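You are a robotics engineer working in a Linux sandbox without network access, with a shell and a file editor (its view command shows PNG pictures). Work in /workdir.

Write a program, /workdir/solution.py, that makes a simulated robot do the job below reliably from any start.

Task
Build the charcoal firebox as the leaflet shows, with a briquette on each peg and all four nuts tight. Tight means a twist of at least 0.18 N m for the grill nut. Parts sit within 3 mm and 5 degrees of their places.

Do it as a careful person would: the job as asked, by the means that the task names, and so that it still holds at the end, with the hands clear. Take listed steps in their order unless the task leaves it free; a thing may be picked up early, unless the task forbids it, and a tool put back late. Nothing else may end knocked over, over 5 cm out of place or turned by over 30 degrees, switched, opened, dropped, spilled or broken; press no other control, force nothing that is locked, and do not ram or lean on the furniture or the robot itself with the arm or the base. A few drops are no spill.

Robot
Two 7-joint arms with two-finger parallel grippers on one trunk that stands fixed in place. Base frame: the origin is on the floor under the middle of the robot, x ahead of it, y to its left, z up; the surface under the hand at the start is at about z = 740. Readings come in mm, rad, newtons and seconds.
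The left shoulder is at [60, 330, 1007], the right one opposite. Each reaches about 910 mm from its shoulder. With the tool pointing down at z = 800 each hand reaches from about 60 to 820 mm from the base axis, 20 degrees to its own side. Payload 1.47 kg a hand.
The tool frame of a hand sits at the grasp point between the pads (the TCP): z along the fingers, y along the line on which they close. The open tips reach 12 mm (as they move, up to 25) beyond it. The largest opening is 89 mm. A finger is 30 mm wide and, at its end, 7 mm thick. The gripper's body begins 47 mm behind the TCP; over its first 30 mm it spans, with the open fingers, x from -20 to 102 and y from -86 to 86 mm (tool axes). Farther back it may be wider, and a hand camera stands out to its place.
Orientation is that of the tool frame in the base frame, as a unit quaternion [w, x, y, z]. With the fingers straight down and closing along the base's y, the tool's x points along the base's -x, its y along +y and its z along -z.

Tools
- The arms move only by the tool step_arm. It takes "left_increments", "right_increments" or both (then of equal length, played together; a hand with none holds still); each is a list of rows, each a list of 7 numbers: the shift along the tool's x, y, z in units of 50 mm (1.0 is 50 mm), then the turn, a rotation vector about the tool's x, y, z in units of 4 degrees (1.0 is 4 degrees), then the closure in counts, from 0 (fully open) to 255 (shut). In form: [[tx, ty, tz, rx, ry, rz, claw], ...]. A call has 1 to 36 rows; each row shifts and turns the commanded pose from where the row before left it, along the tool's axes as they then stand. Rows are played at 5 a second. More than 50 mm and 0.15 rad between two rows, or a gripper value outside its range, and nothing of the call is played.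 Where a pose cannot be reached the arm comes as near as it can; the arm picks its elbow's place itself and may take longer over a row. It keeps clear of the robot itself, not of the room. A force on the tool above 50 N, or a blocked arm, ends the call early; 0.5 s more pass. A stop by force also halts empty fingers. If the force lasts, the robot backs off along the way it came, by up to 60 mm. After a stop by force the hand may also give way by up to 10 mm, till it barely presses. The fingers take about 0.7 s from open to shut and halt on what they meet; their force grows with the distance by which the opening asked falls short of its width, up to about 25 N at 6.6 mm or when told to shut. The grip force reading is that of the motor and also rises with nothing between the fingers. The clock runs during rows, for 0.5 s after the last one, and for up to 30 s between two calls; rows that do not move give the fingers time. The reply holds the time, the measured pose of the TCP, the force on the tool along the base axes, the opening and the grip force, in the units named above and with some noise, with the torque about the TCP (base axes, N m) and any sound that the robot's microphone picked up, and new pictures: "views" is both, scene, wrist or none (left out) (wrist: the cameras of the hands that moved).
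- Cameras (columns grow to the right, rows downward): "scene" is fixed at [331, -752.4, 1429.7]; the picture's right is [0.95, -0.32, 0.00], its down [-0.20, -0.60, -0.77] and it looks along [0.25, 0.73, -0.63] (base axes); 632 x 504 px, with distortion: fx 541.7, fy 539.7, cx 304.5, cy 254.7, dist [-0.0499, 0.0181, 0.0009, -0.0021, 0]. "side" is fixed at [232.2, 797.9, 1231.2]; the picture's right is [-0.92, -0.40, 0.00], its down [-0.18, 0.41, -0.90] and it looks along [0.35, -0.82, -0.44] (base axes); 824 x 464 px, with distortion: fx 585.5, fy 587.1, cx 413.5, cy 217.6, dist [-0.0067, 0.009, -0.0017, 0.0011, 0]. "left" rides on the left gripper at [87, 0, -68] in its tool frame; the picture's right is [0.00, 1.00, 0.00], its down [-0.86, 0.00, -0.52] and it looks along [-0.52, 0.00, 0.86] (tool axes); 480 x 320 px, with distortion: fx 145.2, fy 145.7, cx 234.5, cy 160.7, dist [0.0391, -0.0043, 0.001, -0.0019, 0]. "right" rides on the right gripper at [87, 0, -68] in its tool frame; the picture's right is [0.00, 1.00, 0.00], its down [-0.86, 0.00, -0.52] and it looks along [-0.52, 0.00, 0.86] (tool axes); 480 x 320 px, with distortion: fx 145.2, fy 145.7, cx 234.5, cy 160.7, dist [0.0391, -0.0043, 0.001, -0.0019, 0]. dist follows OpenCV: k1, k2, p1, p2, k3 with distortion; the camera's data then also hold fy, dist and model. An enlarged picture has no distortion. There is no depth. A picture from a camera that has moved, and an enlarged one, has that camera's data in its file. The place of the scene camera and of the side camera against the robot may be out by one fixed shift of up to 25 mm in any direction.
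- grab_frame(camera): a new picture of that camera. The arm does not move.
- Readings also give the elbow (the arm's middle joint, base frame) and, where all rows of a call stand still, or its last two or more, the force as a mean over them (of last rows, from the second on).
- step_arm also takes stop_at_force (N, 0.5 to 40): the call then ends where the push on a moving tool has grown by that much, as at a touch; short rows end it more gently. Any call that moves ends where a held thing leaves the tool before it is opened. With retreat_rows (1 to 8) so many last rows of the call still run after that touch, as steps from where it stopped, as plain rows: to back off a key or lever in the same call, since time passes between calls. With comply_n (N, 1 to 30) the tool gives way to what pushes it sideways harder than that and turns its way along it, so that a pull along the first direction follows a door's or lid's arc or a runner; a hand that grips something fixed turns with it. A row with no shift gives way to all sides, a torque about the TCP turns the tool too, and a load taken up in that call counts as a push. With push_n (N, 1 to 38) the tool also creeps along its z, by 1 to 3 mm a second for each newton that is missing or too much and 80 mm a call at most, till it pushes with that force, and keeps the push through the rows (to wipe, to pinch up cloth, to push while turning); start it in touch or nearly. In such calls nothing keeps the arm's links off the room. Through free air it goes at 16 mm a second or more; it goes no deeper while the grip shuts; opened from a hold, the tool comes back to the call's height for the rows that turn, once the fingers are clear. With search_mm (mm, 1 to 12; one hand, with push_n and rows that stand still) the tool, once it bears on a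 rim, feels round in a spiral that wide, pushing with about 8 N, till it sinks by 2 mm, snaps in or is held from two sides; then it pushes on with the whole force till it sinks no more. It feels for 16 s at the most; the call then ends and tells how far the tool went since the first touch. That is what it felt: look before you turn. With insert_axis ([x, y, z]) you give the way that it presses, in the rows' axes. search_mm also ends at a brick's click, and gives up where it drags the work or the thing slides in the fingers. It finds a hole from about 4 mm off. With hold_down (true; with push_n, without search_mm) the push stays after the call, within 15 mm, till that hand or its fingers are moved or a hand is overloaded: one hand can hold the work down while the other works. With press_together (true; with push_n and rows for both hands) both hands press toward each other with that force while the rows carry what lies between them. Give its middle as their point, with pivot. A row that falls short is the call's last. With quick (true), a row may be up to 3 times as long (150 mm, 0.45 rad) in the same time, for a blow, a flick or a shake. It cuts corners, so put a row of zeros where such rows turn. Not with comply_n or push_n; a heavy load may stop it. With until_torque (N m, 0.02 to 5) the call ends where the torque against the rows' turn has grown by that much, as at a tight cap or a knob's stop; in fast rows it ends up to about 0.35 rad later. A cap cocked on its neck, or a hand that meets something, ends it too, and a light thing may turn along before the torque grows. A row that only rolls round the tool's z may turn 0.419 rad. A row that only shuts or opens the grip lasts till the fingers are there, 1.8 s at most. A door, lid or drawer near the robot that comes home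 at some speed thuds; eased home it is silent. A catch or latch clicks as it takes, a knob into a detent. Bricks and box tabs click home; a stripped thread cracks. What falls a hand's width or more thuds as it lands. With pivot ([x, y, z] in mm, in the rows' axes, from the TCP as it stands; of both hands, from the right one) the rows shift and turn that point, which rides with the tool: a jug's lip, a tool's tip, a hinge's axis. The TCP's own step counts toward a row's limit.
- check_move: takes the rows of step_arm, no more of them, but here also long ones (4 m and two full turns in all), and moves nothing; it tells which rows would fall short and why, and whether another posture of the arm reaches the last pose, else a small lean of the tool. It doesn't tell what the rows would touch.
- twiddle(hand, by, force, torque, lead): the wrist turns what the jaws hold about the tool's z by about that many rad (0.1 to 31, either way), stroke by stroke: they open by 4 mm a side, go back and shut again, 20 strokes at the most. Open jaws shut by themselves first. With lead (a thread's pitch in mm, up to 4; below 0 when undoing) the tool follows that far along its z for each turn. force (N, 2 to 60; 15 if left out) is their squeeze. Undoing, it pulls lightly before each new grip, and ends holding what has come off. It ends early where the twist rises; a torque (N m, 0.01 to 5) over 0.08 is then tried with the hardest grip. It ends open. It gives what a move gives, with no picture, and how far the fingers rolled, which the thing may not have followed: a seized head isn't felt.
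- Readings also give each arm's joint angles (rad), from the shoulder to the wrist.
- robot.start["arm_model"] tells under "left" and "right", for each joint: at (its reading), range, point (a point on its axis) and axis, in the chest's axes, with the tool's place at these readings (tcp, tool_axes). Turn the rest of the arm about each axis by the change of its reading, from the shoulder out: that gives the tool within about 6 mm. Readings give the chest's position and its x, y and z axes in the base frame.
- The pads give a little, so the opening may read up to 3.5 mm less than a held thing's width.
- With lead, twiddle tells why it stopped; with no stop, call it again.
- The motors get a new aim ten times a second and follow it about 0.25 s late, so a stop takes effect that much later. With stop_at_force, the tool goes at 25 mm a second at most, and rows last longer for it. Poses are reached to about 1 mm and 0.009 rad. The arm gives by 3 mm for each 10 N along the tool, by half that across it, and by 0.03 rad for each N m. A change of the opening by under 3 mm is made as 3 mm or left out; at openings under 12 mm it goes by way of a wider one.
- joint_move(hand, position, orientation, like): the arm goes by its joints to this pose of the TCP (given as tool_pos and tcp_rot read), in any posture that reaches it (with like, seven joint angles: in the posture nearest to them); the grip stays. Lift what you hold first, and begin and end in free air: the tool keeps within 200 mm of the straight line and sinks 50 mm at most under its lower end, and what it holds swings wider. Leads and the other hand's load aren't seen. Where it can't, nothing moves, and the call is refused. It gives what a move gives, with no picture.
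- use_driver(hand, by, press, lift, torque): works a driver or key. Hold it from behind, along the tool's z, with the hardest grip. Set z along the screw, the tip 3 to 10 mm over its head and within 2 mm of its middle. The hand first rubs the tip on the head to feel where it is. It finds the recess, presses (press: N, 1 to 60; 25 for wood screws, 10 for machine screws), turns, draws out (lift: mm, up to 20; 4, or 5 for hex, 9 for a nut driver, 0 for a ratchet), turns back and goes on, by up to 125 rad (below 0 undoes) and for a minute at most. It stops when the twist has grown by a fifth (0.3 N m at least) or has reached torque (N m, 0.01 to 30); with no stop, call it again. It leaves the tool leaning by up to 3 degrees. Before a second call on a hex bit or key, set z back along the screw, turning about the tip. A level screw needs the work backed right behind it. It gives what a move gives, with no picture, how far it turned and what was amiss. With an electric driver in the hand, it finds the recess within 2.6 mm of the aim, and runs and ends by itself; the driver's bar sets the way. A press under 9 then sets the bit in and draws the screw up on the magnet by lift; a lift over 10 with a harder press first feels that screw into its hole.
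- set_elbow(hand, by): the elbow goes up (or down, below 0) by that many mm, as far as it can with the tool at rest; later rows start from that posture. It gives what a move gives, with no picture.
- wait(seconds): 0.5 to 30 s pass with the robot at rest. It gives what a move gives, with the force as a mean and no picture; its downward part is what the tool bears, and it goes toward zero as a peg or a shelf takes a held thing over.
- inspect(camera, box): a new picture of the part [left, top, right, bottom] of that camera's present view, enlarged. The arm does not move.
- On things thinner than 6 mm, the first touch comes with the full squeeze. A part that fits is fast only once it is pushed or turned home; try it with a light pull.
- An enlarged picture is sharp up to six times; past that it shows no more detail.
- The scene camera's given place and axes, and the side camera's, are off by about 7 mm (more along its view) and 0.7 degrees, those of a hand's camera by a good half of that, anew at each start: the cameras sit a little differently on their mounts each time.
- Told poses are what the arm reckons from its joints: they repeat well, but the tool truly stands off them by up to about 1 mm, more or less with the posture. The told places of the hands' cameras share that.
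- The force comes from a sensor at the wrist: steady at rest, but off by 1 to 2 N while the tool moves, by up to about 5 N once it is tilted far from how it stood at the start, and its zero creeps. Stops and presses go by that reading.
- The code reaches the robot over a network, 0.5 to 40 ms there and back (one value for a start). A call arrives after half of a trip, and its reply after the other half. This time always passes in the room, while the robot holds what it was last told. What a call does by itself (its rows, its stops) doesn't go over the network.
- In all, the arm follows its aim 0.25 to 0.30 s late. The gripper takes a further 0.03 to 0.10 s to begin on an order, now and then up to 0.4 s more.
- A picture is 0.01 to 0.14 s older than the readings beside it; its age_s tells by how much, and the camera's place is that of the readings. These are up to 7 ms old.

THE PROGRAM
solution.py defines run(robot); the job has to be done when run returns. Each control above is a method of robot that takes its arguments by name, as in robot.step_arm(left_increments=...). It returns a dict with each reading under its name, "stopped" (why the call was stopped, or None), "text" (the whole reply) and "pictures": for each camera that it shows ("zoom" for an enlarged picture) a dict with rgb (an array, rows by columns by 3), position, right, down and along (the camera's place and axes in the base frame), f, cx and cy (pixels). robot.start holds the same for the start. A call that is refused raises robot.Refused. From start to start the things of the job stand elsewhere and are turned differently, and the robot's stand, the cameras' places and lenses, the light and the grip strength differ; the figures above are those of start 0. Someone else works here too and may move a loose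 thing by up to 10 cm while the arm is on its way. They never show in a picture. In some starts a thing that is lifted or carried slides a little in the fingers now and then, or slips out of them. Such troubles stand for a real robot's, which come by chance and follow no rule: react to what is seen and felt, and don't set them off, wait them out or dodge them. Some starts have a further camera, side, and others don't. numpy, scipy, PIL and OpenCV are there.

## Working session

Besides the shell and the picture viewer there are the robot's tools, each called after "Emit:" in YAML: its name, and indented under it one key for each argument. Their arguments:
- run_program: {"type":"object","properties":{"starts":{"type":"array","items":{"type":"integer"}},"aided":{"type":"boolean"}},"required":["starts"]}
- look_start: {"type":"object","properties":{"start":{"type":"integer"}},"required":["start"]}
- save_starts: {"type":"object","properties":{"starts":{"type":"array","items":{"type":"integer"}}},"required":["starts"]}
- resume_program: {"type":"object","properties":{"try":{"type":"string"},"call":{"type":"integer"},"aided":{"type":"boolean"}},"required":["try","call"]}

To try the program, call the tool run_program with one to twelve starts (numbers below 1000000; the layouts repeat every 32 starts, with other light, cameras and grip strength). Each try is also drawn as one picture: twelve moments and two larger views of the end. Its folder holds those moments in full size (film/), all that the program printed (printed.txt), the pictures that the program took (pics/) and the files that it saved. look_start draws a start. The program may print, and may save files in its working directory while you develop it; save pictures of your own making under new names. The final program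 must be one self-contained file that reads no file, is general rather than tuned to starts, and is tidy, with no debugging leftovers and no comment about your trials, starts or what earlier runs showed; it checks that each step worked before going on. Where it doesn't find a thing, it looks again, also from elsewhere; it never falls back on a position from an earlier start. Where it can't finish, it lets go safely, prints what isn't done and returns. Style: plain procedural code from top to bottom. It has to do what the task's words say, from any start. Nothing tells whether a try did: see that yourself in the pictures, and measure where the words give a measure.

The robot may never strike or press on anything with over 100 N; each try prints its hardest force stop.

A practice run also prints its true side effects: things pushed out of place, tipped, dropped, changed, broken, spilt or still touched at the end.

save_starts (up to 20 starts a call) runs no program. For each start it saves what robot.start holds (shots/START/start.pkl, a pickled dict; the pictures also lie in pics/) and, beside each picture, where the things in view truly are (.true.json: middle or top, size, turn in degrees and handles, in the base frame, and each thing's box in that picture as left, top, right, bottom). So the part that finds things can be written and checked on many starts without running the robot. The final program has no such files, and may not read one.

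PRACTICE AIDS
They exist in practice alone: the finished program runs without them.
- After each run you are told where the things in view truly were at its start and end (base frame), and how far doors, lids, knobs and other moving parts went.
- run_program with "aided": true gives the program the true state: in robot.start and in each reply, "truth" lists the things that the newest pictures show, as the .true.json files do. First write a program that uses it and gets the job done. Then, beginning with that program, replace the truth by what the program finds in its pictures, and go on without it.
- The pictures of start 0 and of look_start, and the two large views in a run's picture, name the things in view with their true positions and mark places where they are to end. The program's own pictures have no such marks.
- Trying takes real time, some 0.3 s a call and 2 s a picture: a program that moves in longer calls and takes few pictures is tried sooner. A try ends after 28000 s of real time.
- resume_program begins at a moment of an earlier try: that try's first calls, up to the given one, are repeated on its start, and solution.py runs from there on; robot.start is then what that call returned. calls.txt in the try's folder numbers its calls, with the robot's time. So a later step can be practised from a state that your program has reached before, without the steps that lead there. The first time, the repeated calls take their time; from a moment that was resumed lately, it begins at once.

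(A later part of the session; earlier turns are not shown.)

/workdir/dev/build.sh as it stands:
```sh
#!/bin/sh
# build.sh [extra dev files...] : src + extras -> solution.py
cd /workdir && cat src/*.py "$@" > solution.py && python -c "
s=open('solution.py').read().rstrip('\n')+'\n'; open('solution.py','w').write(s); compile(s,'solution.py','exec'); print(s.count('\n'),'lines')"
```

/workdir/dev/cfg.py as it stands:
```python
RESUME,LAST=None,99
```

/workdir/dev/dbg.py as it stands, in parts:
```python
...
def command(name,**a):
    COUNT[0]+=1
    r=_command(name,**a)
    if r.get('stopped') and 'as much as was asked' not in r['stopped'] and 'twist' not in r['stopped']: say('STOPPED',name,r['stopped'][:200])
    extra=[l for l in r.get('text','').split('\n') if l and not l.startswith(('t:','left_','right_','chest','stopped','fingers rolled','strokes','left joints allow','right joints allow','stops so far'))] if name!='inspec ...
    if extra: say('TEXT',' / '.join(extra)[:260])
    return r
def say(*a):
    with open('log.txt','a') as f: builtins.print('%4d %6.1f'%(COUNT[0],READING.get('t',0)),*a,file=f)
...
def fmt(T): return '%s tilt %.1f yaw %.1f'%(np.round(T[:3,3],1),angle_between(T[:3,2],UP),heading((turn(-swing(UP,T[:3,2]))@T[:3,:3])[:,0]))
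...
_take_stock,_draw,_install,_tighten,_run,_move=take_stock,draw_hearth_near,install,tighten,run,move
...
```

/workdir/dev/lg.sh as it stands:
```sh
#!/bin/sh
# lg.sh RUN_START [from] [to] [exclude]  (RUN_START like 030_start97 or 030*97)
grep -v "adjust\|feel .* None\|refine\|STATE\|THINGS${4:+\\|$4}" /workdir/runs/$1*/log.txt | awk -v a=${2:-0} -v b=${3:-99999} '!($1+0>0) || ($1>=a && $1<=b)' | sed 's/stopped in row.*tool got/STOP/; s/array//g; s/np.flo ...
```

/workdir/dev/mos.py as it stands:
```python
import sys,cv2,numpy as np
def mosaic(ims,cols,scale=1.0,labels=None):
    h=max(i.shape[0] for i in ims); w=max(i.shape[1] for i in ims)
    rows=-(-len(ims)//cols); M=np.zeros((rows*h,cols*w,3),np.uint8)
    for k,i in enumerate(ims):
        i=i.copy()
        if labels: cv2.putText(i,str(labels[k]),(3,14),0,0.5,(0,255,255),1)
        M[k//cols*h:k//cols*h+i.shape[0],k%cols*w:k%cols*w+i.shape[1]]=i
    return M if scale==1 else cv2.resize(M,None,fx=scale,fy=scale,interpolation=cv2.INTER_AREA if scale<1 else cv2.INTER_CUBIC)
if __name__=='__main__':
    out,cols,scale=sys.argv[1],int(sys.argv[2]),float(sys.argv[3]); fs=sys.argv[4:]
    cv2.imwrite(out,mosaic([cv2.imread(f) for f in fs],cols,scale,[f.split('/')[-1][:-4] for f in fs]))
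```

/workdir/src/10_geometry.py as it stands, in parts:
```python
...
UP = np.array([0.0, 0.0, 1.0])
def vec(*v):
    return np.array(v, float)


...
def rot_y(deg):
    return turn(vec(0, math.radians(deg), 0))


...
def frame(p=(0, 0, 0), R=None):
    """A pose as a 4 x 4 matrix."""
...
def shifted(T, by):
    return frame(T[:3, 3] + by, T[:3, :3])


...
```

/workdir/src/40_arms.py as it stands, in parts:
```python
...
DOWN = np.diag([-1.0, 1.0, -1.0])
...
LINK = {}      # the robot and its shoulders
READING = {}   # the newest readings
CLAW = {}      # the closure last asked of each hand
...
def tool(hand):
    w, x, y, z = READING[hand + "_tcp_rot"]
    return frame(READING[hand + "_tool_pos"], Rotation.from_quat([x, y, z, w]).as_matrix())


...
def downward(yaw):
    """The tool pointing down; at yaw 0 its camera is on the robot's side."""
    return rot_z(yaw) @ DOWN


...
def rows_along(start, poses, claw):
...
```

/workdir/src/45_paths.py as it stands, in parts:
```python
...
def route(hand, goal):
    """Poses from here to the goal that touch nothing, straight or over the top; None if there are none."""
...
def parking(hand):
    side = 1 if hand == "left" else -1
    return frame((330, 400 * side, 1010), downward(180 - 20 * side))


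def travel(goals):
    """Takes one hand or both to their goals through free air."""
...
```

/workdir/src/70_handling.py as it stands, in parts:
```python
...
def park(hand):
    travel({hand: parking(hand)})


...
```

View /workdir/pics/a.png

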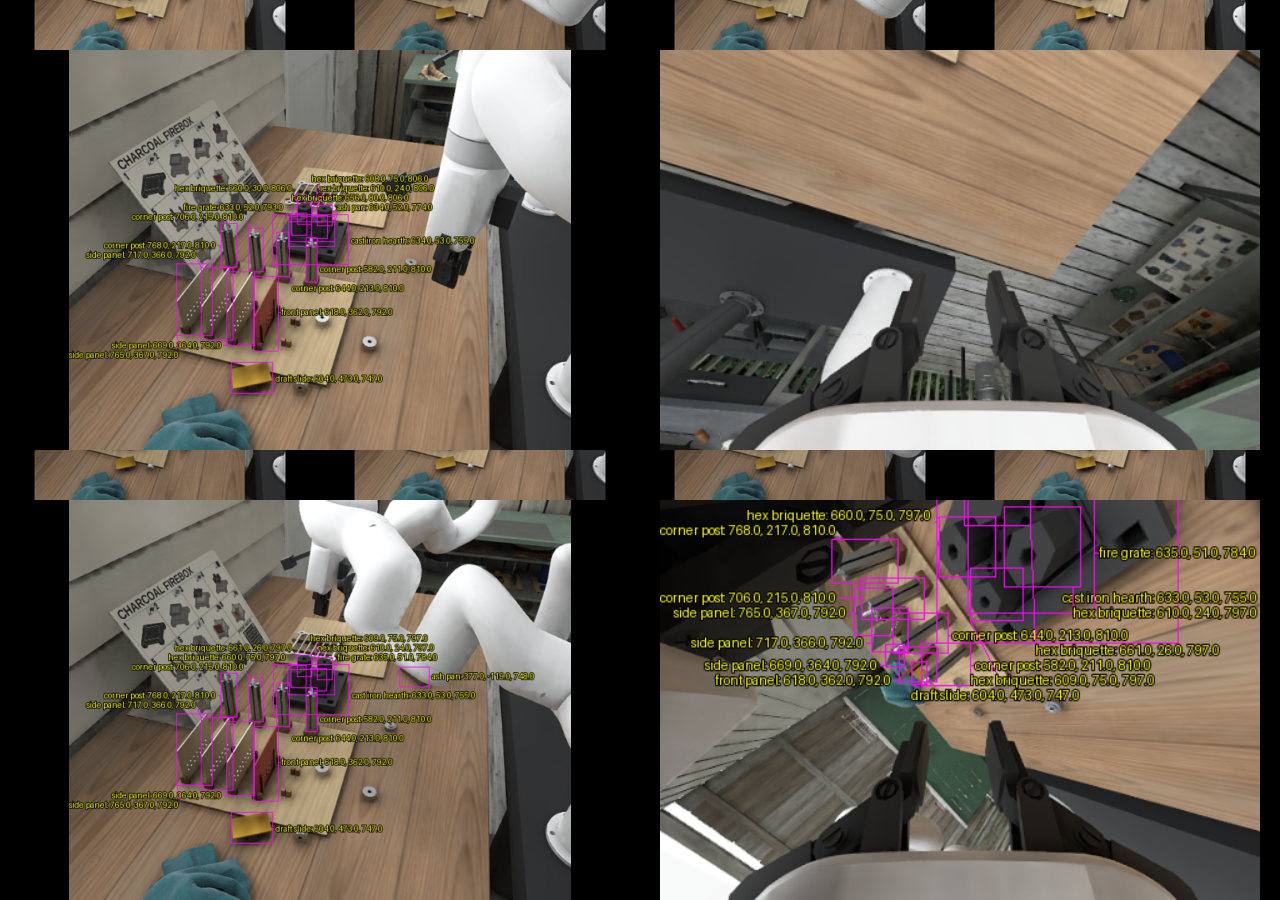

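```bash
cd /workdir && cat > dev/t21.py <<'E'
def quat(R):
    x,y,z,w=Rotation.from_matrix(R).as_quat(); return [w,x,y,z]
def post(tag,h): say(tag,np.array(READING[h+'_joint angles']),READING[h+'_elbow'],fmt(tool(h)@frame(R=DOWN)))
def jm(h,T,like):
    try: r=command('joint_move',hand=h,position=list(map(float,T[:3,3])),orientation=list(map(float,quat(T[:3,:3]))),like=like); post('jm',h)
    except Trouble as t: say(t)
def chk(h,goal):
    rows=rows_along(tool(h),route(h,goal),255.); r=LINK['robot'].check_move(left_increments=rows); say('CHECK',{k:v for k,v in r.items() if k!='pictures' and not k.startswith(('left_','right_','chest'))})
def run(robot):
    chest = vec(*robot.start["chest position"])
    LINK.update(robot=robot, left=chest + (60, 330, 0), right=chest + (60, -330, 0), lenses=robot.start["pictures"])
    READING.update(robot.start); CLAW.update(left=0.0, right=0.0)
    _take_stock()
    h='left'; post('begin',h); park('right')
    travel({h:frame((503,-46,900),downward(141))}); post('go',h)
    travel({h:frame((582,210,940),downward(180))}); post('go',h)
    goal=frame((696.7,-4.8,888.5),rot_y(-8)@downward(-177.4))
    chk(h,goal)
    N=frame((560,300,1060),downward(180))
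    travel({h:N}); post('neutral',h)
    jm(h,N,[-1.2,1.2,1.5,2.0,-1.2,1.5,0.5])
    chk(h,goal)
    jm(h,N,[0.06,0.1,0.0,1.5,0.0,1.4,0.0])
    chk(h,goal)
    for T in (shifted(goal,40*UP),frame((400,100,950),downward(150)),parking(h),frame((700,400,980),downward(90)),frame((400,0,950),downward(270)),shifted(goal,40*UP),parking(h),frame((550,500,950),downward(180)),shifted(goal,40*UP)):
        try: travel({h:T})
        except Trouble as t: say(t)
        post('go',h)
    r=command('set_elbow',hand=h,by=300); post('elbow',h)
    travel({h:parking(h)}); post('park',h)
    r=command('set_elbow',hand=h,by=300); post('elbow',h)
E
dev/build.sh dev/dbg.py dev/cfg.py dev/t21.py
```

```text
2023 lines
```

Emit:
run_program:
  starts: [98]

```text
start 98: the program ran to its end; ended at 105 s after 47 calls; force stops 0; side effects: none; picture: runs/033_start98/film.png
truly, at the start (base frame, mm): cast iron hearth middle [646.0, 56.0, 755.0], turned 93.0 degrees; corner post middle [582.0, 211.0, 810.0], turned -88.0 degrees; corner post middle [644.0, 213.0, 810.0], turned -88.0 degrees; corner post middle [706.0, 215.0, 810.0], turned -88.0 degrees; corner post middle [768.0, 217.0, 810.0], turned -88.0 degrees; side panel middle [669.0, 364.0, 792.0], turned -88.0 degrees; side panel middle [717.0, 366.0, 792.0], turned -88.0 degrees; side panel middle [765.0, 367.0, 792.0], turned -88.0 degrees; front panel middle [618.0, 362.0, 792.0], turned -88.0 degrees; draft slide middle [604.0, 473.0, 747.0], turned -147.0 degrees; ash pan middle [476.0, -81.0, 756.0], turned -39.0 degrees; fire grate middle [532.0, -224.0, 766.0], turned -88.0 degrees; hex briquette middle [610.0, -315.0, 768.0], turned 24.0 degrees; hex briquette middle [649.0, -243.0, 768.0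], turned 81.0 degrees; hex briquette middle [529.0, -303.0, 768.0], turned -97.0 degrees; hex briquette middle [765.0, -296.0, 768.0], turned -177.0 degrees
truly, at the end (base frame, mm): cast iron hearth middle [646.0, 56.0, 755.0], turned 93.0 degrees; corner post middle [582.0, 211.0, 810.0], turned -88.0 degrees; corner post middle [644.0, 213.0, 810.0], turned -88.0 degrees; corner post middle [706.0, 215.0, 810.0], turned -88.0 degrees; corner post middle [768.0, 217.0, 810.0], turned -88.0 degrees; side panel middle [669.0, 364.0, 792.0], turned -88.0 degrees; side panel middle [717.0, 366.0, 792.0], turned -88.0 degrees; side panel middle [765.0, 367.0, 792.0], turned -88.0 degrees; front panel middle [618.0, 362.0, 792.0], turned -88.0 degrees; draft slide middle [604.0, 473.0, 747.0], turned -147.0 degrees; ash pan middle [476.0, -81.0, 756.0], turned -39.0 degrees; fire grate middle [532.0, -224.0, 766.0], turned -88.0 degrees; hex briquette middle [610.0, -315.0, 768.0], turned 24.0 degrees; hex briquette middle [649.0, -243.0, 768.0], turned 81.0 degrees; hex briquette middle [529.0, -303.0, 768.0], turned -97.0 degrees; hex briquette middle [765.0, -296.0, 768.0], turned -177.0 degrees
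```

```bash
cd /workdir && grep -v " find \| near " runs/033_start98/log.txt | cut -c1-600
```

```text
  25   42.2 calibrate [0.66, 0.68, 0.65, 0.66, 0.67, 0.64] [646.3  56.3 739.9] tilt 0.0 yaw -87.2 ['[-2.2 -0.2  0.7] tilt 0.3 yaw -0.0', '[-2.5  0.1  0.4] tilt 0.2 yaw 0.2']
  25   42.2 begin [ 1.67 -1.77 -0.67  2.36 -0.98  2.32  0.68] [121.1, 621.0, 989.1] [ 329.4  400.4 1008.5] tilt 0.2 yaw 160.0
  27   57.1 go [ 2.93 -1.44 -1.33  1.57 -1.45  1.81  0.71] [353.1, 340.2, 1055.9] [502.8 -45.6 899.7] tilt 0.5 yaw 141.1
  28   59.3 go [ 2.37 -1.45 -1.21  1.71 -1.39  1.91  0.98] [301.0, 496.8, 1060.0] [583.  210.3 939.4] tilt 0.4 yaw 179.9
  28   59.3 CHECK {'stopped': None, 'text': 'left hand would fall short: row 6 (row 6: joint 1 at its end (1 is at the shoulder); short by 22.0 mm and 0.017 rad; another posture of the arm reaches the last pose)', 'left hand would fall short': 'row 6 (row 6: joint 1 at its end (1 is at the shoulder); short by 22.0 mm and 0.017 rad; another posture of the arm reaches the last pose)'}
  29   60.9 neutral [ 2.25 -1.3  -1.02  1.57 -1.25  2.11  0.84] [266.9, 517.0, 1112.0] [ 560.2  299.  1060.1] tilt 0.3 yaw -179.9
  30   65.5 jm [-1.12  0.84  1.79  1.62 -0.83  1.7   0.64] [198.2, 498.1, 1210.9] [ 560.   300.1 1060.2] tilt 0.1 yaw 179.9
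  30   65.5 CHECK {'stopped': None, 'text': 'every row is in reach', 'every row is in reach': ''}
  31   68.3 jm [ 0.    0.08  0.06  1.68 -0.01  1.39  0.06] [135.0, 327.1, 1295.0] [ 560.   300.6 1060.6] tilt 0.3 yaw 179.9
  31   68.3 CHECK {'stopped': None, 'text': 'every row is in reach', 'every row is in reach': ''}
  32   70.7 go [ 0.46  0.92  0.1   0.82 -0.15  1.29  0.6 ] [295.1, 207.1, 1143.1] [697.9  -5.8 927.7] tilt 8.0 yaw -177.2
  33   73.2 go [ 0.35 -0.19  0.23  2.29  0.05  1.02  0.03] [50.9, 320.9, 1304.0] [399.6 100.7 949.8] tilt 0.6 yaw 149.9
  34   75.5 go [ 0.04 -0.71 -0.23  2.51 -0.15  1.35 -0.44] [-92.0, 349.0, 1262.1] [ 330.1  400.  1009.8] tilt 0.5 yaw 160.3
  35   78.4 go [ 0.06  0.65 -0.27  1.1   0.17  1.41 -1.76] [279.0, 332.0, 1208.9] [700.  398.9 982.2] tilt 0.2 yaw 90.2
  36   84.0 off goal left [400.   0. 950.] tilt 0.0 yaw -90.0 [397.5   2.2 950.7] tilt 0.4 yaw -90.4 [0.915, 0.016, -0.145, 2.073, 0.0, 1.047, 2.335] []
  37   84.9 go [ 0.91  0.03 -0.14  2.06  0.01  1.05  2.33] [104.2, 286.2, 1298.1] [400.3  -0.5 949.9] tilt 0.4 yaw -89.9
  38   88.2 go [ 0.55  0.9  -0.09  0.85  0.    1.27  0.54] [286.9, 198.0, 1147.8] [696.5  -4.4 928.7] tilt 8.1 yaw -177.6
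  39   92.4 go [ 0.24 -0.76 -0.36  2.5  -0.26  1.37 -0.32] [-98.1, 388.1, 1253.1] [ 329.2  398.6 1012. ] tilt 0.1 yaw 160.3
  40   95.1 go [ 0.22  0.21 -0.6   1.87  0.13  1.1  -0.43] [168.1, 336.0, 1284.0] [549.5 499.5 949.4] tilt 0.3 yaw 179.9
  41   98.4 go [ 0.64  0.92 -0.3   0.83  0.18  1.29  0.47] [280.9, 185.0, 1144.1] [696.5  -4.8 930.7] tilt 8.0 yaw -177.6
  42   99.2 TEXT left hand out of reach, approached as far as the arm can: row 1
  42   99.2 elbow [ 0.64  0.92 -0.3   0.84  0.18  1.28  0.47] [280.9, 184.8, 1145.1] [696.3  -4.7 930.9] tilt 8.0 yaw -177.6
  43  103.4 park [ 0.46 -0.83 -0.52  2.5  -0.38  1.41 -0.18] [-95.0, 437.0, 1237.9] [ 330.3  398.  1009.6] tilt 0.2 yaw 160.4
  44  104.6 TEXT left hand out of reach, approached as far as the arm can: row 1
  44  104.6 elbow [ 0.   -0.72 -0.19  2.52 -0.13  1.33 -0.46] [-93.0, 340.8, 1262.1] [ 330.4  397.6 1009.2] tilt 0.2 yaw 160.3
```

```bash
cd /workdir
W=140 N=45 dev/lg.sh 030_start96 270 420 "stops so far\|last look\|refit"
```

```text
 271 348.8 feel right STOP [0.4 0. 7.2] [0. 0.3 0.1]
 271 348.8 peck (0, -1.2) 0.7
 277 352.6 grip [ -0.4 -0. -14.8] [-0.6 -0. -0.3]
 277 352.6 build [0.33 0.07] 0.5 [0.5, 0.53] [ 0.2 -0.4 -1. ] [([-0.1, 2.4, 0.4])]
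 282 358.9 STOPPED step_arm stopped in row 1 (right hand): the arm was blocked (hand on something outside); the commanded pose is now the me
 282 358.9 PRINT Trying again: the right hand met something.
 285 365.5 grip [-2. -0.1 -3.5] [ 0.7 -1.1 -0. ]
 288 370.4 feel right STOP [-0.4 -0.2 1. ] [0. 0. 0.1]
 295 380.8 plan briquette left 1.4 47.0 [450.9 31.1 783.9] tilt 0.2 yaw 150.1 hearth [649. 36.1 829.9] tilt 0.1 yaw 117.9
 302 389.5 shut 32.8 33
 305 392.2 grip [-0.6 -0.6 0.4] [-0. 0. 0.1]
 309 398.7 grip [ 0.2 0.3 -0.3] [-0.1 -0. -0.3]
 309 398.7 build [1.67 0.09] 0.43 [0.45, 0.59] [-1. -0.5 0.7] [([0.9, 0.6, 0.2])]
 315 405.7 feel left STOP [ 0.1 0.1 10. ] [0. 0.1 0.4]
 315 405.7 peck (0, 0) 1.3
 319 409.8 feel left STOP [-0.1 -0.5 8.3] [-0.3 -0.2 0.3]
 319 409.8 peck (1.2, 0) 1.2
 326 416.1 feel left STOP [0.2 0.2 8.4] [ 0.2 -0.1 0.1]
 326 416.1 peck (-1.2, 0) 1.1
 329 419.3 feel left STOP [-0.1 0.3 8.2] [ 0. -0.4 0.7]
 329 419.3 peck (0, 1.2) 1.2
 333 423.2 feel left STOP [-0.3 0. 8.5] [ 0.2 -0.4 0.3]
 333 423.2 peck (0, -1.2) 1.2
 339 427.0 grip [ -0.1 0.3 -11.5] [-0. -0.9 -0.1]
 339 427.0 build [0.1 0.1] 0.47 [0.42, 0.57] [-0.4 0.2 0.1] [([0.9, 0.7, 0.6])]
 345 434.0 feel left STOP [ 0.1 0.2 10.5] [0.2 0.2 2. ]
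 345 434.0 peck (0, 0) 3.7
 351 439.1 feel left STOP [ 0.8 1.5 10.7] [-0.3 -1.1 1.7]
 351 439.1 peck (1.2, 0) 4.4
 358 445.1 feel left STOP [ 0.3 0.5 10.3] [-0.2 0.2 1.8]
 358 445.1 peck (-1.2, 0) 4.5
 364 450.4 feel left STOP [-0. 1.2 10.3] [ 0. -0.4 1.4]
 364 450.4 peck (0, 1.2) 4.5
 371 456.4 feel left STOP [ 0.1 0.3 10.4] [-0.3 0.3 1.7]
 371 456.4 peck (0, -1.2) 4.3
 384 480.3 grip [ 0.4 -0. -9.5] [ 0. -0.3 -0.2]
 384 480.3 build [0.51 0.24] 0.47 [0.43, 0.5] [-0.7 0. 1.1] [([1. , 0.7, 0.7])]
 388 485.4 STOPPED step_arm stopped in row 2 (left hand): the force on the tool passed its limit at 56 N (the readings are from after the st
 388 485.4 PRINT Trying again: the left hand met something.
 391 491.6 grip [-0.3 -0.1 0.4] [ 0.1 -0.4 0.5]
 394 496.1 feel left STOP [0.7 0.1 2. ] [0. 0. 0.5]
 400 502.1 plan briquette left 1.9 47.0 [451.5 28.4 783.5] tilt 0.2 yaw 116.9 hearth [649.7 35.5 831.7] tilt 0.2 yaw 117.8
 407 510.9 shut 32.8 33
 410 513.6 grip [-0.9 0.1 0.8] [ 0.4 -0.2 -0. ]
 414 520.9 grip [ 0.4 -0.4 0.2] [-0.5 0.3 0.1]
```

```bash
cd /workdir && W=150 N=70 dev/lg.sh 030_start99 470 604 "stops so far\|last look"
```

```text
 472 672.8 grip [ 0.5 0.2 -4.2] [ 0.1 -2.8 -0. ]
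 476 677.7 grip [-0.3 -0.5 4.6] [ 0.1 2.7 -0.1]
 476 677.7 build [1.1 0.24] 0.6 [0.57, 0.56, 0.66] [0.7 0.9 0.1] [([-0.7, 2. , 0.3]), ([-0.7, 0.1, -0.3])]
 479 683.2 peck (0, 0) -7.6
 481 690.0 short 0.4
 485 692.5 build [0.69 0.13] 0.6 [0.72] [ 0.4 0.7 -0.4] []
 485 692.5 seat side panel 0.72 0.8 0.3
 489 700.3 refit front panel [0.61] [-0.5 0. 0.2] [624.4 406.8 748. ] tilt 2.0 yaw -89.9
 489 700.3 plan front panel left 5.1 18 [621.4 406.6 836.4] tilt 2.0 yaw 90.1 hearth [555.4 111.3 854.8] tilt 0.1 yaw 96.9
 497 710.8 shut 2.0 2
 500 713.6 grip [-0.1 0.2 -0.5] [ 0. -0.6 -0. ]
 505 724.7 grip [ 0.2 0.1 -0.1] [ 0.1 0.2 -0.3]
 505 724.7 build [0.88 0.25] 0.58 [0.63, 0.67, 0.54] [ 1.1 0.2 -0.2] [([ 0. , -0.4, -0.5]), ([-0.8, 0.6, -0.6])]
 510 732.1 peck (0, 0) -6.2
 512 738.4 short -0.8
 516 741.0 build [0.15 0.16] 0.57 [0.53] [ 1.2 0.1 -0.2] []
 516 741.0 seat front panel 0.53 0.7 0.3
 520 751.5 refit slide [0.67, 0.68] [ 0.1 -0.3 0. ] [563.5 361.6 749. ] tilt 64.8 yaw -64.9
 520 751.5 plan slide left 33.4 78.0 [527. 344.4 775.6] tilt 29.8 yaw -154.8 slide's stand [583.7 406.6 795.6] tilt 35.0 yaw -179.9
 527 762.7 shut 64.0 64
 530 765.4 grip [ 0.8 -0. 0.3] [-0.2 1.4 0.3]
 534 778.1 grip [-0.6 0.1 0.3] [0.6 0.5 0.6]
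 534 778.1 build [0.57 0.07] 0.64 [0.63] [-0.3 0.2 0.4] []
 540 784.8 feel left STOP [0.5 0.1 7. ] [-0.4 -1.7 0.5]
 540 784.8 peck (0, 0) 0.1
 545 789.8 feel left STOP [0.1 0.3 6.7] [-0.2 -1.4 0.5]
 545 789.8 peck (0, 0.6) 0.2
 552 796.1 feel left STOP [-0.3 -0.2 8.3] [-0.1 -1.4 0.6]
 552 796.1 peck (0, -0.6) 0.3
 559 802.5 feel left STOP [0.1 0.5 8.1] [-1. -1.2 0.5]
 559 802.5 peck (0, 1.2) 0.4
 566 808.7 feel left STOP [-0. -0.3 7. ] [-0.6 -1.1 0.9]
 566 808.7 peck (0, -1.2) 0.1
 572 812.6 grip [-0. 0.4 -0. ] [ 0.1 0.4 -0.1]
 572 812.6 build [0.21 0.08] 0.65 [0.7] [ 0. -0. 0.8] []
 578 819.8 peck (0, 0) -6.6
 580 822.5 short 0.4
 584 824.6 build [0.19 0.16] 0.61 [0.51] [-0.3 0.2 0.7] []
 584 824.6 seat slide 0.51 0.7 1.5
 589 835.8 refit slide [0.74, 0.74] [-0.8 0.2 -0.6] [577.2 405.8 747.9] tilt 3.7 yaw -89.8
 589 835.8 plan slide left 4.5 24 [552. 405.5 809.9] tilt 8.7 yaw -179.8 hearth [531.8 107.6 836.4] tilt 4.9 yaw -173.0
 596 847.0 shut 14.1 14
 599 849.7 grip [ 0.1 -0. -0. ] [-0.3 0.2 0.1]
 600 853.2 off goal left [531.8 107.4 900.4] tilt 4.7 yaw -172.8 [532.5 103.9 913.1] tilt 5.7 yaw -172.9 [-0.565, 0.384, 1.131, 1.984, -0.501, 0.965, 
 601 854.3 PRINT Trying again: the left hand fell short of its goal.
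```

```bash
cd /workdir && W=140 N=45 dev/lg.sh 030_start96 140 270 "stops so far\|last look"; ls runs/030_start96/v0[12]*build.jpg | tr '\n' ' '; ls runs/030_start99/v05[89]*.jpg runs/030_start99/v06[0-3]*.jpg | tr '\n' ' '
```

```text
 145 193.9 shut 78.8 78.8
 148 196.6 grip [-0.2 -0.1 0. ] [ 0. 0.3 -0.2]
 152 201.7 grip [ 0.3 0. -0.2] [ 0. -0. 0.1]
 152 201.7 build [0.47 0.2 ] 0.62 [0.65, 0.72] [-1.2 -0.2 0.4] [([ 0.4, 0.4, -0.2])]
 158 210.2 peck (0, 0) -6.9
 159 211.4 short -0.3
 163 213.9 build [0.28 0.2 ] 0.63 [0.65] [-1.3 -0.5 0.6] []
 163 213.9 seat grate 0.65 0.6 0.4
 167 220.4 refit briquette [0.69, 0.7] [ 0.1 -1. -1.9] [ 484.3 -384.5 746.5] tilt 0.3 yaw -6.5
 167 220.4 plan briquette right 1.9 47.0 [ 484.2 -384.7 792. ] tilt 0.3 yaw 143.5 hearth [647.4 -13.6 831.6] tilt 0.2 yaw -122.0
 175 231.2 shut 32.8 33
 178 233.9 grip [-0.4 -0.2 0.6] [0.4 0.6 0.2]
 182 239.8 grip [ 0.4 -0.3 0.1] [-0.3 0.2 0.4]
 182 239.8 build [0.73 0.19] 0.69 [0.54, 0.43] [0.4 0.3 0.2] [([0.1, 0.6, 0. ])]
 188 247.4 peck (0, 0) -6.8
 190 250.5 short 1.1
 194 253.0 build [0.21 0.21] 0.66 [0.49] [-0.9 -0.9 -0.8] []
 194 253.0 seat briquette 0.49 1.3 0.5
 198 259.8 refit briquette [0.7, 0.7] [-0.6 -0.8 -1.2] [ 590.7 -388.1 745.5] tilt 0.3 yaw 26.7
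 198 259.8 plan briquette right 3.6 47.0 [ 590.6 -388.2 791. ] tilt 0.3 yaw 176.7 hearth [649.2 36. 831.2] tilt 0.2 yaw -122.1
 205 268.1 shut 32.8 33
 208 270.8 grip [-1. -0.6 0. ] [0.2 0. 0.2]
 212 275.9 grip [ 1.6 0.1 -0.8] [-0.5 -0.2 0.5]
 212 275.9 build [1.17 0.15] 0.62 [0.42, 0.41] [ 0.3 -0.3 -0.9] [([ 0.2, 0.4, -0.2])]
 214 280.5 peck (0, 0) -6.9
 216 283.8 short -1.1
 220 285.9 build [0.26 0.06] 0.51 [0.31] [ 0.4 -0.4 -0.9] []
 220 285.9 seat briquette 0.31 1.0 0.9
 220 285.9 PRINT Looking again: the briquette is not where it was let go.
 227 295.9 look around briquette [649.28 36.98 804.11]
 227 295.9 find briquette 0.52 0.29 [834.5 -11.8 744.9] tilt 20.4 yaw 0.3
 227 295.9 find briquette 0.63 0.42 [ 836.9 -120.2 746.1] tilt 20.7 yaw 30.0
 227 295.9 find briquette 0.48 0.32 [850.2 -10. 745.1] tilt 18.3 yaw 45.9
 231 302.3 refit briquette [0.71, 0.71] [-0.4 -0.9 -0.9] [ 629.3 -325.6 745.8] tilt 0.2 yaw 47.5
 231 302.3 plan briquette right 4.0 47.0 [ 629.2 -325.8 791.3] tilt 0.2 yaw -162.5 hearth [648.9 36.1 829.9] tilt 0.1 yaw -122.1
 238 311.1 shut 32.8 33
 241 313.8 grip [-0.5 0. -0.4] [-0.1 0.2 0.2]
 245 321.7 grip [ 2.1 -0.5 -1.1] [-0.2 0.2 -0.1]
 245 321.7 build [0.35 0.13] 0.6 [0.38, 0.45] [ 0.5 -0.1 -1.2] [([ 0.2, 0.4, -0.1])]
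 251 329.0 feel right STOP [-0.2 -0.3 10. ] [-0.5 0. 0.7]
 251 329.0 peck (0, 0) 0.8
 254 332.5 feel right STOP [ 0.2 -0. 8. ] [0. 0.1 0.2]
 254 332.5 peck (1.2, 0) 0.8
 261 338.9 feel right STOP [-0.5 1.1 7.1] [ 0.2 -0.1 0.2]
 261 338.9 peck (-1.2, 0) 0.9
runs/030_start96/v0102_build.jpg runs/030_start96/v0112_build.jpg runs/030_start96/v0152_build.jpg runs/030_start96/v0163_build.jpg runs/030_start96/v0182_build.jpg runs/030_start96/v0194_build.jpg runs/030_start96/v0212_build.jpg runs/030_start96/v0220_build.jpg runs/030_start96/v0245_build.jpg runs/030_start96/v0277_build.jpg runs/030_start99/v0584_build.jpg runs/030_start99/v0589_refit.jpg runs/030_start99/v0592_last.jpg runs/030_start99/v0599_grip.jpg runs/030_start99/v0605_build.jpg runs/030_start99/v0605_grip.jpg runs/030_start99/v0613_build.jpg runs/030_start99/v0618_refit.jpg runs/030_start99/v0621_last.jpg runs/030_start99/v0629_grip.jpg runs/030_start99/v0633_build.jpg runs/030_start99/v0633_grip.jpg 
```

```bash
cd /workdir && python dev/mos.py pics/a.png 2 0.8 runs/030_start96/v0194_build.jpg runs/030_start96/v0212_build.jpg runs/030_start96/v0220_build.jpg runs/030_start96/v0245_build.jpg  runs/030_start99/v0584_build.jpg runs/030_start99/v0605_build.jpg; W=150 N=40 dev/lg.sh 030_start99 601 700 "stops so far\|last look"
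```

```text
 601 854.3 PRINT Trying again: the left hand fell short of its goal.
 605 861.7 grip [-2. 0.3 -0.1] [ 0.3 16.3 -0.1]
 605 861.7 build [0.45 0.12] 0.61 [0.73] [ 0.5 -0.4 -0.2] []
 607 866.0 peck (0, 0) -6.6
 609 868.9 short 0.4
 613 871.3 build [0.31 0.08] 0.61 [0.71] [ 0.5 -0.8 0.6] []
 613 871.3 seat slide 0.71 1.2 2.2
 618 881.4 refit slide [0.74, 0.74] [ 0.3 -0.1 0.3] [577.2 406.2 748.3] tilt 2.2 yaw -89.8
 618 881.4 plan slide left 4.2 24 [553.6 406. 810.9] tilt 7.2 yaw -179.8 hearth [531.8 107.6 836.4] tilt 4.9 yaw -173.0
 626 893.0 shut 14.1 14
 629 895.7 grip [ 0.1 0.2 -0. ] [ 0.1 0.3 -0.3]
 633 901.9 grip [-0.6 0. -0.1] [0.8 2.8 0. ]
 633 901.9 build [0.81 0.5 ] 0.48 [0.57, 0.67] [-0.1 1.3 -0.6] [([ 0.3, -0. , -0.7])]
 639 909.1 feel left STOP [ 0.7 -0.2 9.3] [-0.3 -0.9 0.9]
 639 909.1 peck (0, 0) 4.3
 646 915.2 feel left STOP [2.1 0.4 9.9] [-0.2 -0.6 1.9]
 646 915.2 peck (0, 0.6) 4.3
 650 918.9 feel left STOP [ 0.7 -0.1 9.9] [ 0. -0.8 1.6]
 650 918.9 peck (0, -0.6) 4.2
 657 925.0 feel left STOP [ 1.6 0.3 10. ] [-0.6 -1.1 1.7]
 657 925.0 peck (0, 1.2) 4.3
 663 930.2 feel left STOP [-0. -0.2 10. ] [-0.6 -1. 2.1]
 663 930.2 peck (0, -1.2) 4.2
 669 934.1 grip [-0.2 -0.2 0.1] [-0. 3.8 -0.1]
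 669 934.1 build [0.63 0.36] 0.34 [0.54, 0.67] [0.1 0.4 0.3] [([ 0.1, 0.5, -0.4])]
 675 941.1 feel left STOP [ 0.9 0. 10. ] [-0.1 -0.9 1.7]
 675 941.1 peck (0, 0) 4.5
 682 947.2 feel left STOP [ 1.5 -0.1 9.4] [ 0. -1.1 2.1]
 682 947.2 peck (0, 0.6) 4.3
 689 953.1 feel left STOP [0.3 0.1 9.9] [-0.1 -0.5 1.4]
 689 953.1 peck (0, -0.6) 4.6
 693 956.7 feel left STOP [-0.5 0.5 10. ] [-0.2 -1.4 1.2]
 693 956.7 peck (0, 1.2) 4.4
 698 961.1 feel left STOP [ 0. -0.1 10.1] [ 1.6 -0.9 1.9]
 698 961.1 peck (0, -1.2) 4.3
```

View /workdir/pics/a.png

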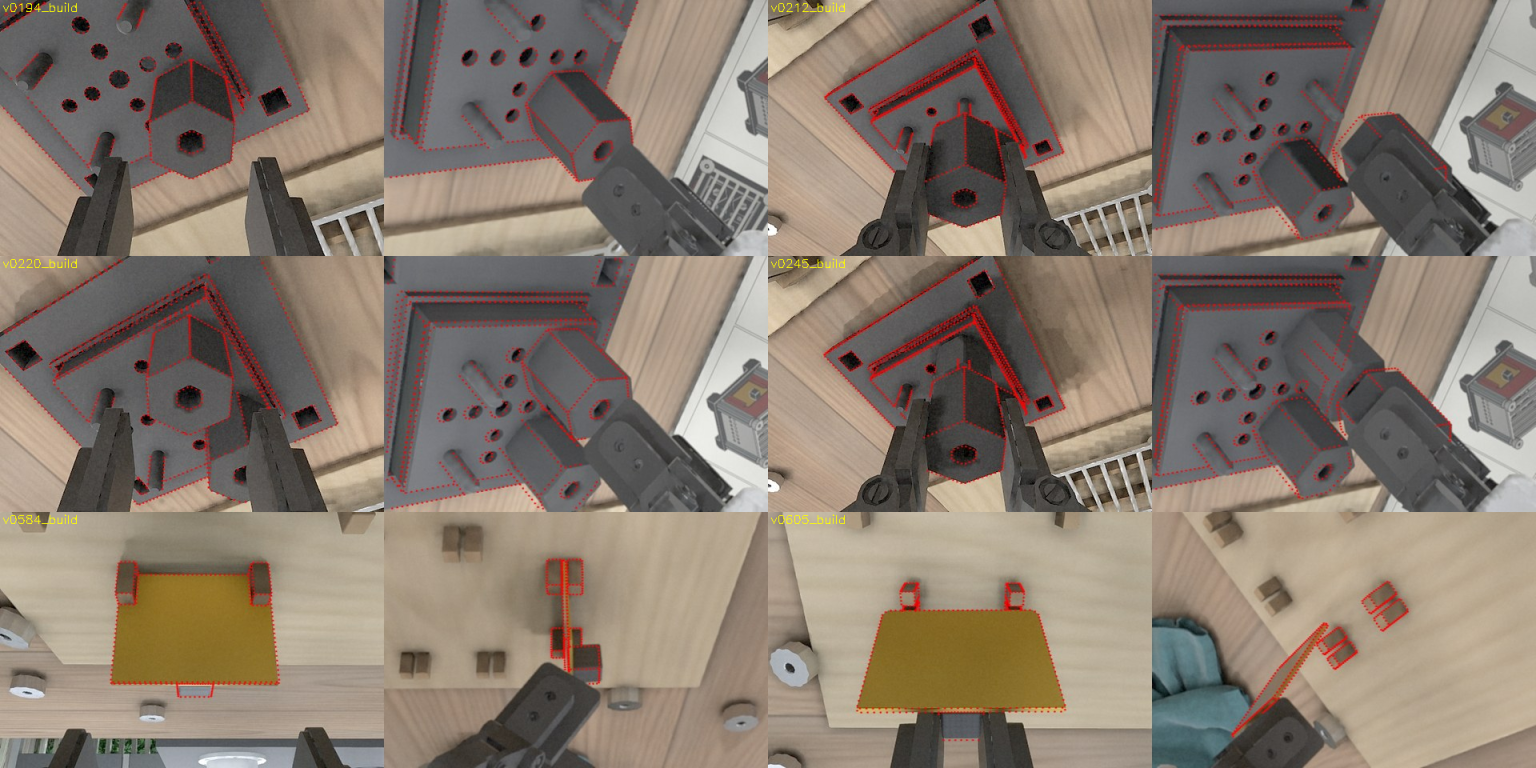

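```bash
cd /workdir && python dev/mos.py pics/a.png 1 1.2 runs/030_start99/v0516_build.jpg runs/030_start99/v0633_build.jpg runs/030_start99/v0669_build.jpg; W=150 N=40 dev/lg.sh 030_start99 699 900 "stops so far\|last look\|feel"; grep "^ 63[3-9]\|^ 640" runs/030_start99/log.txt | cut -c1-150
```

```text
 711 984.0 grip [-0.3 0.2 -0.1] [-0.4 1.6 0.1]
 711 984.0 build [1.1 0.4] 0.54 [0.52, 0.61] [ 0.4 0.4 -0.4] [([-0.3, 0.7, 0.4])]
 714 989.7 peck (0, 0) -6.7
 716 994.0 short -0.7
 720 996.1 build [0.5 0.28] 0.59 [0.51] [ 0.5 0.5 -0.8] []
 720 996.1 seat slide 0.51 3.3 0.8
 720 996.1 PRINT Trying again: the slide sits 3.3 mm and 0.8 degrees off its place.
 725 1006.0 refit slide [0.49, 0.31] [-1. 2.3 -1.4] [552.5 109. 771.5] tilt 1.0 yaw -84.7
 725 1006.0 plan slide left 4.6 24 [530.3 107. 834.5] tilt 6.0 yaw -174.7 hearth [532.1 107.7 836. ] tilt 4.7 yaw -173.2
 732 1017.0 shut 14.1 14
 735 1019.7 grip [ 1. 0.1 -1.3] [ 0.2 -0.1 -0.3]
 739 1023.9 grip [-0.4 -0.1 0.1] [-0.1 -0.2 -0.2]
 739 1023.9 build [0.74 0.2 ] 0.56 [0.64, 0.68] [ 0.1 0.7 -0.4] [([-0.1, 0.5, -0.1])]
 745 1031.9 peck (0, 0) -6.9
 747 1036.1 short -0.5
 751 1038.6 build [0.8 0.09] 0.59 [0.55] [-0. 1.4 -0.2] []
 751 1038.6 seat slide 0.55 2.2 0.8
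 756 1049.1 refit grill [0.7] [-0.1 -0.2 0.3] [689.9 -93.6 760.8] tilt 0.1 yaw 90.1
 756 1049.1 plan grill right 11.4 49.6 [689.9 -97.5 781.4] tilt 12.1 yaw -89.9 hearth [615.1 113.6 878.2] tilt 12.0 yaw -83.2
 763 1058.6 shut 42.9 43.2
 766 1062.1 grip [-0.5 -0.2 0.6] [ 0.6 0.2 -0. ]
 767 1064.3 off goal right [615.1 114. 916.9] tilt 11.8 yaw -83.3 [637.3 50.6 914.7] tilt 12.0 yaw -85.3 [3.06, -1.281, -1.621, 1.051, -1.169, 1.501, 
 768 1065.1 PRINT Trying again: the right hand fell short of its goal.
 769 1065.9 off goal right [405.4 101.5 791.7] tilt 12.0 yaw -85.3 [636.1 50.6 920. ] tilt 12.0 yaw -85.3 [3.061, -1.272, -1.62, 1.047, -1.164, 1.508,
 770 1069.5 STOPPED step_arm stopped in row 11 (right hand): the force on the tool passed its limit at 61 N (the readings are from after the stop); th
 770 1069.5 PRINT Stopped, as the right hand fell short of its goal. Not done: grill, nut, nut, nut, nut.
 771 1074.2 off goal right [402.7 108. 799.6] tilt 12.1 yaw 94.0 [433. 102.4 946.6] tilt 6.3 yaw 147.7 [3.06, -1.04, -1.56, 1.587, -1.14, 1.618, 2.072
 772 1075.0 PRINT While letting go: the right hand fell short of its goal.
 633  901.9 refine slide [(0.57, 0.0), (0.57, 2.4), (0.6, 3.3), (0.67, 2.0)]
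 633  901.9 grip [-0.6  0.  -0.1] [0.8 2.8 0. ]
 633  901.9 refine firebox [(0.48, 0.0), (0.5, 0.1), (0.37, 1.8)]
 633  901.9 refine front panel [(0.57, 0.0), (0.57, 0.0)]
 633  901.9 build [0.81 0.5 ] 0.48 [0.57, 0.67] [-0.1  1.3 -0.6] [array([ 0.3, -0. , -0.7])]
 633  901.9 adjust [ -2.91  -0.92 -21.19] 3.1 [-0.89  2.1  -0.28]
 634  904.5 TEXT stops so far: 1, the hardest at 50 N
 634  904.5 adjust [-1.88 -0.61 -2.28] 1.93 [-0.45  0.29  0.09]
 635  905.4 TEXT stops so far: 1, the hardest at 50 N
 635  905.4 adjust [-0.92 -0.38 -2.16] 1.01 [-0.35  0.53 -0.14]
 636  906.2 TEXT stops so far: 1, the hardest at 50 N
 636  906.2 adjust [-1.1  -0.19 -2.11] 1.24 [-0.22  0.42 -0.25]
 637  906.9 TEXT stops so far: 1, the hardest at 50 N
 637  906.9 adjust [-1.34 -0.02 -2.16] 1.36 [-0.23  0.54 -0.02]
 638  907.7 TEXT stops so far: 1, the hardest at 50 N
 639  909.1 TEXT stops so far: 1, the hardest at 50 N
 639  909.1 feel left stopped in row 4 (left hand): the force on the tool changed by as much as was asked; the commanded pose now lies on the row's li
 639  909.1 peck (0, 0) 4.3
 640  909.9 TEXT stops so far: 1, the hardest at 50 N
 640  909.9 adjust [-1.26  0.71 -1.25] 1.27 [-0.01  0.55 -0.02]
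```

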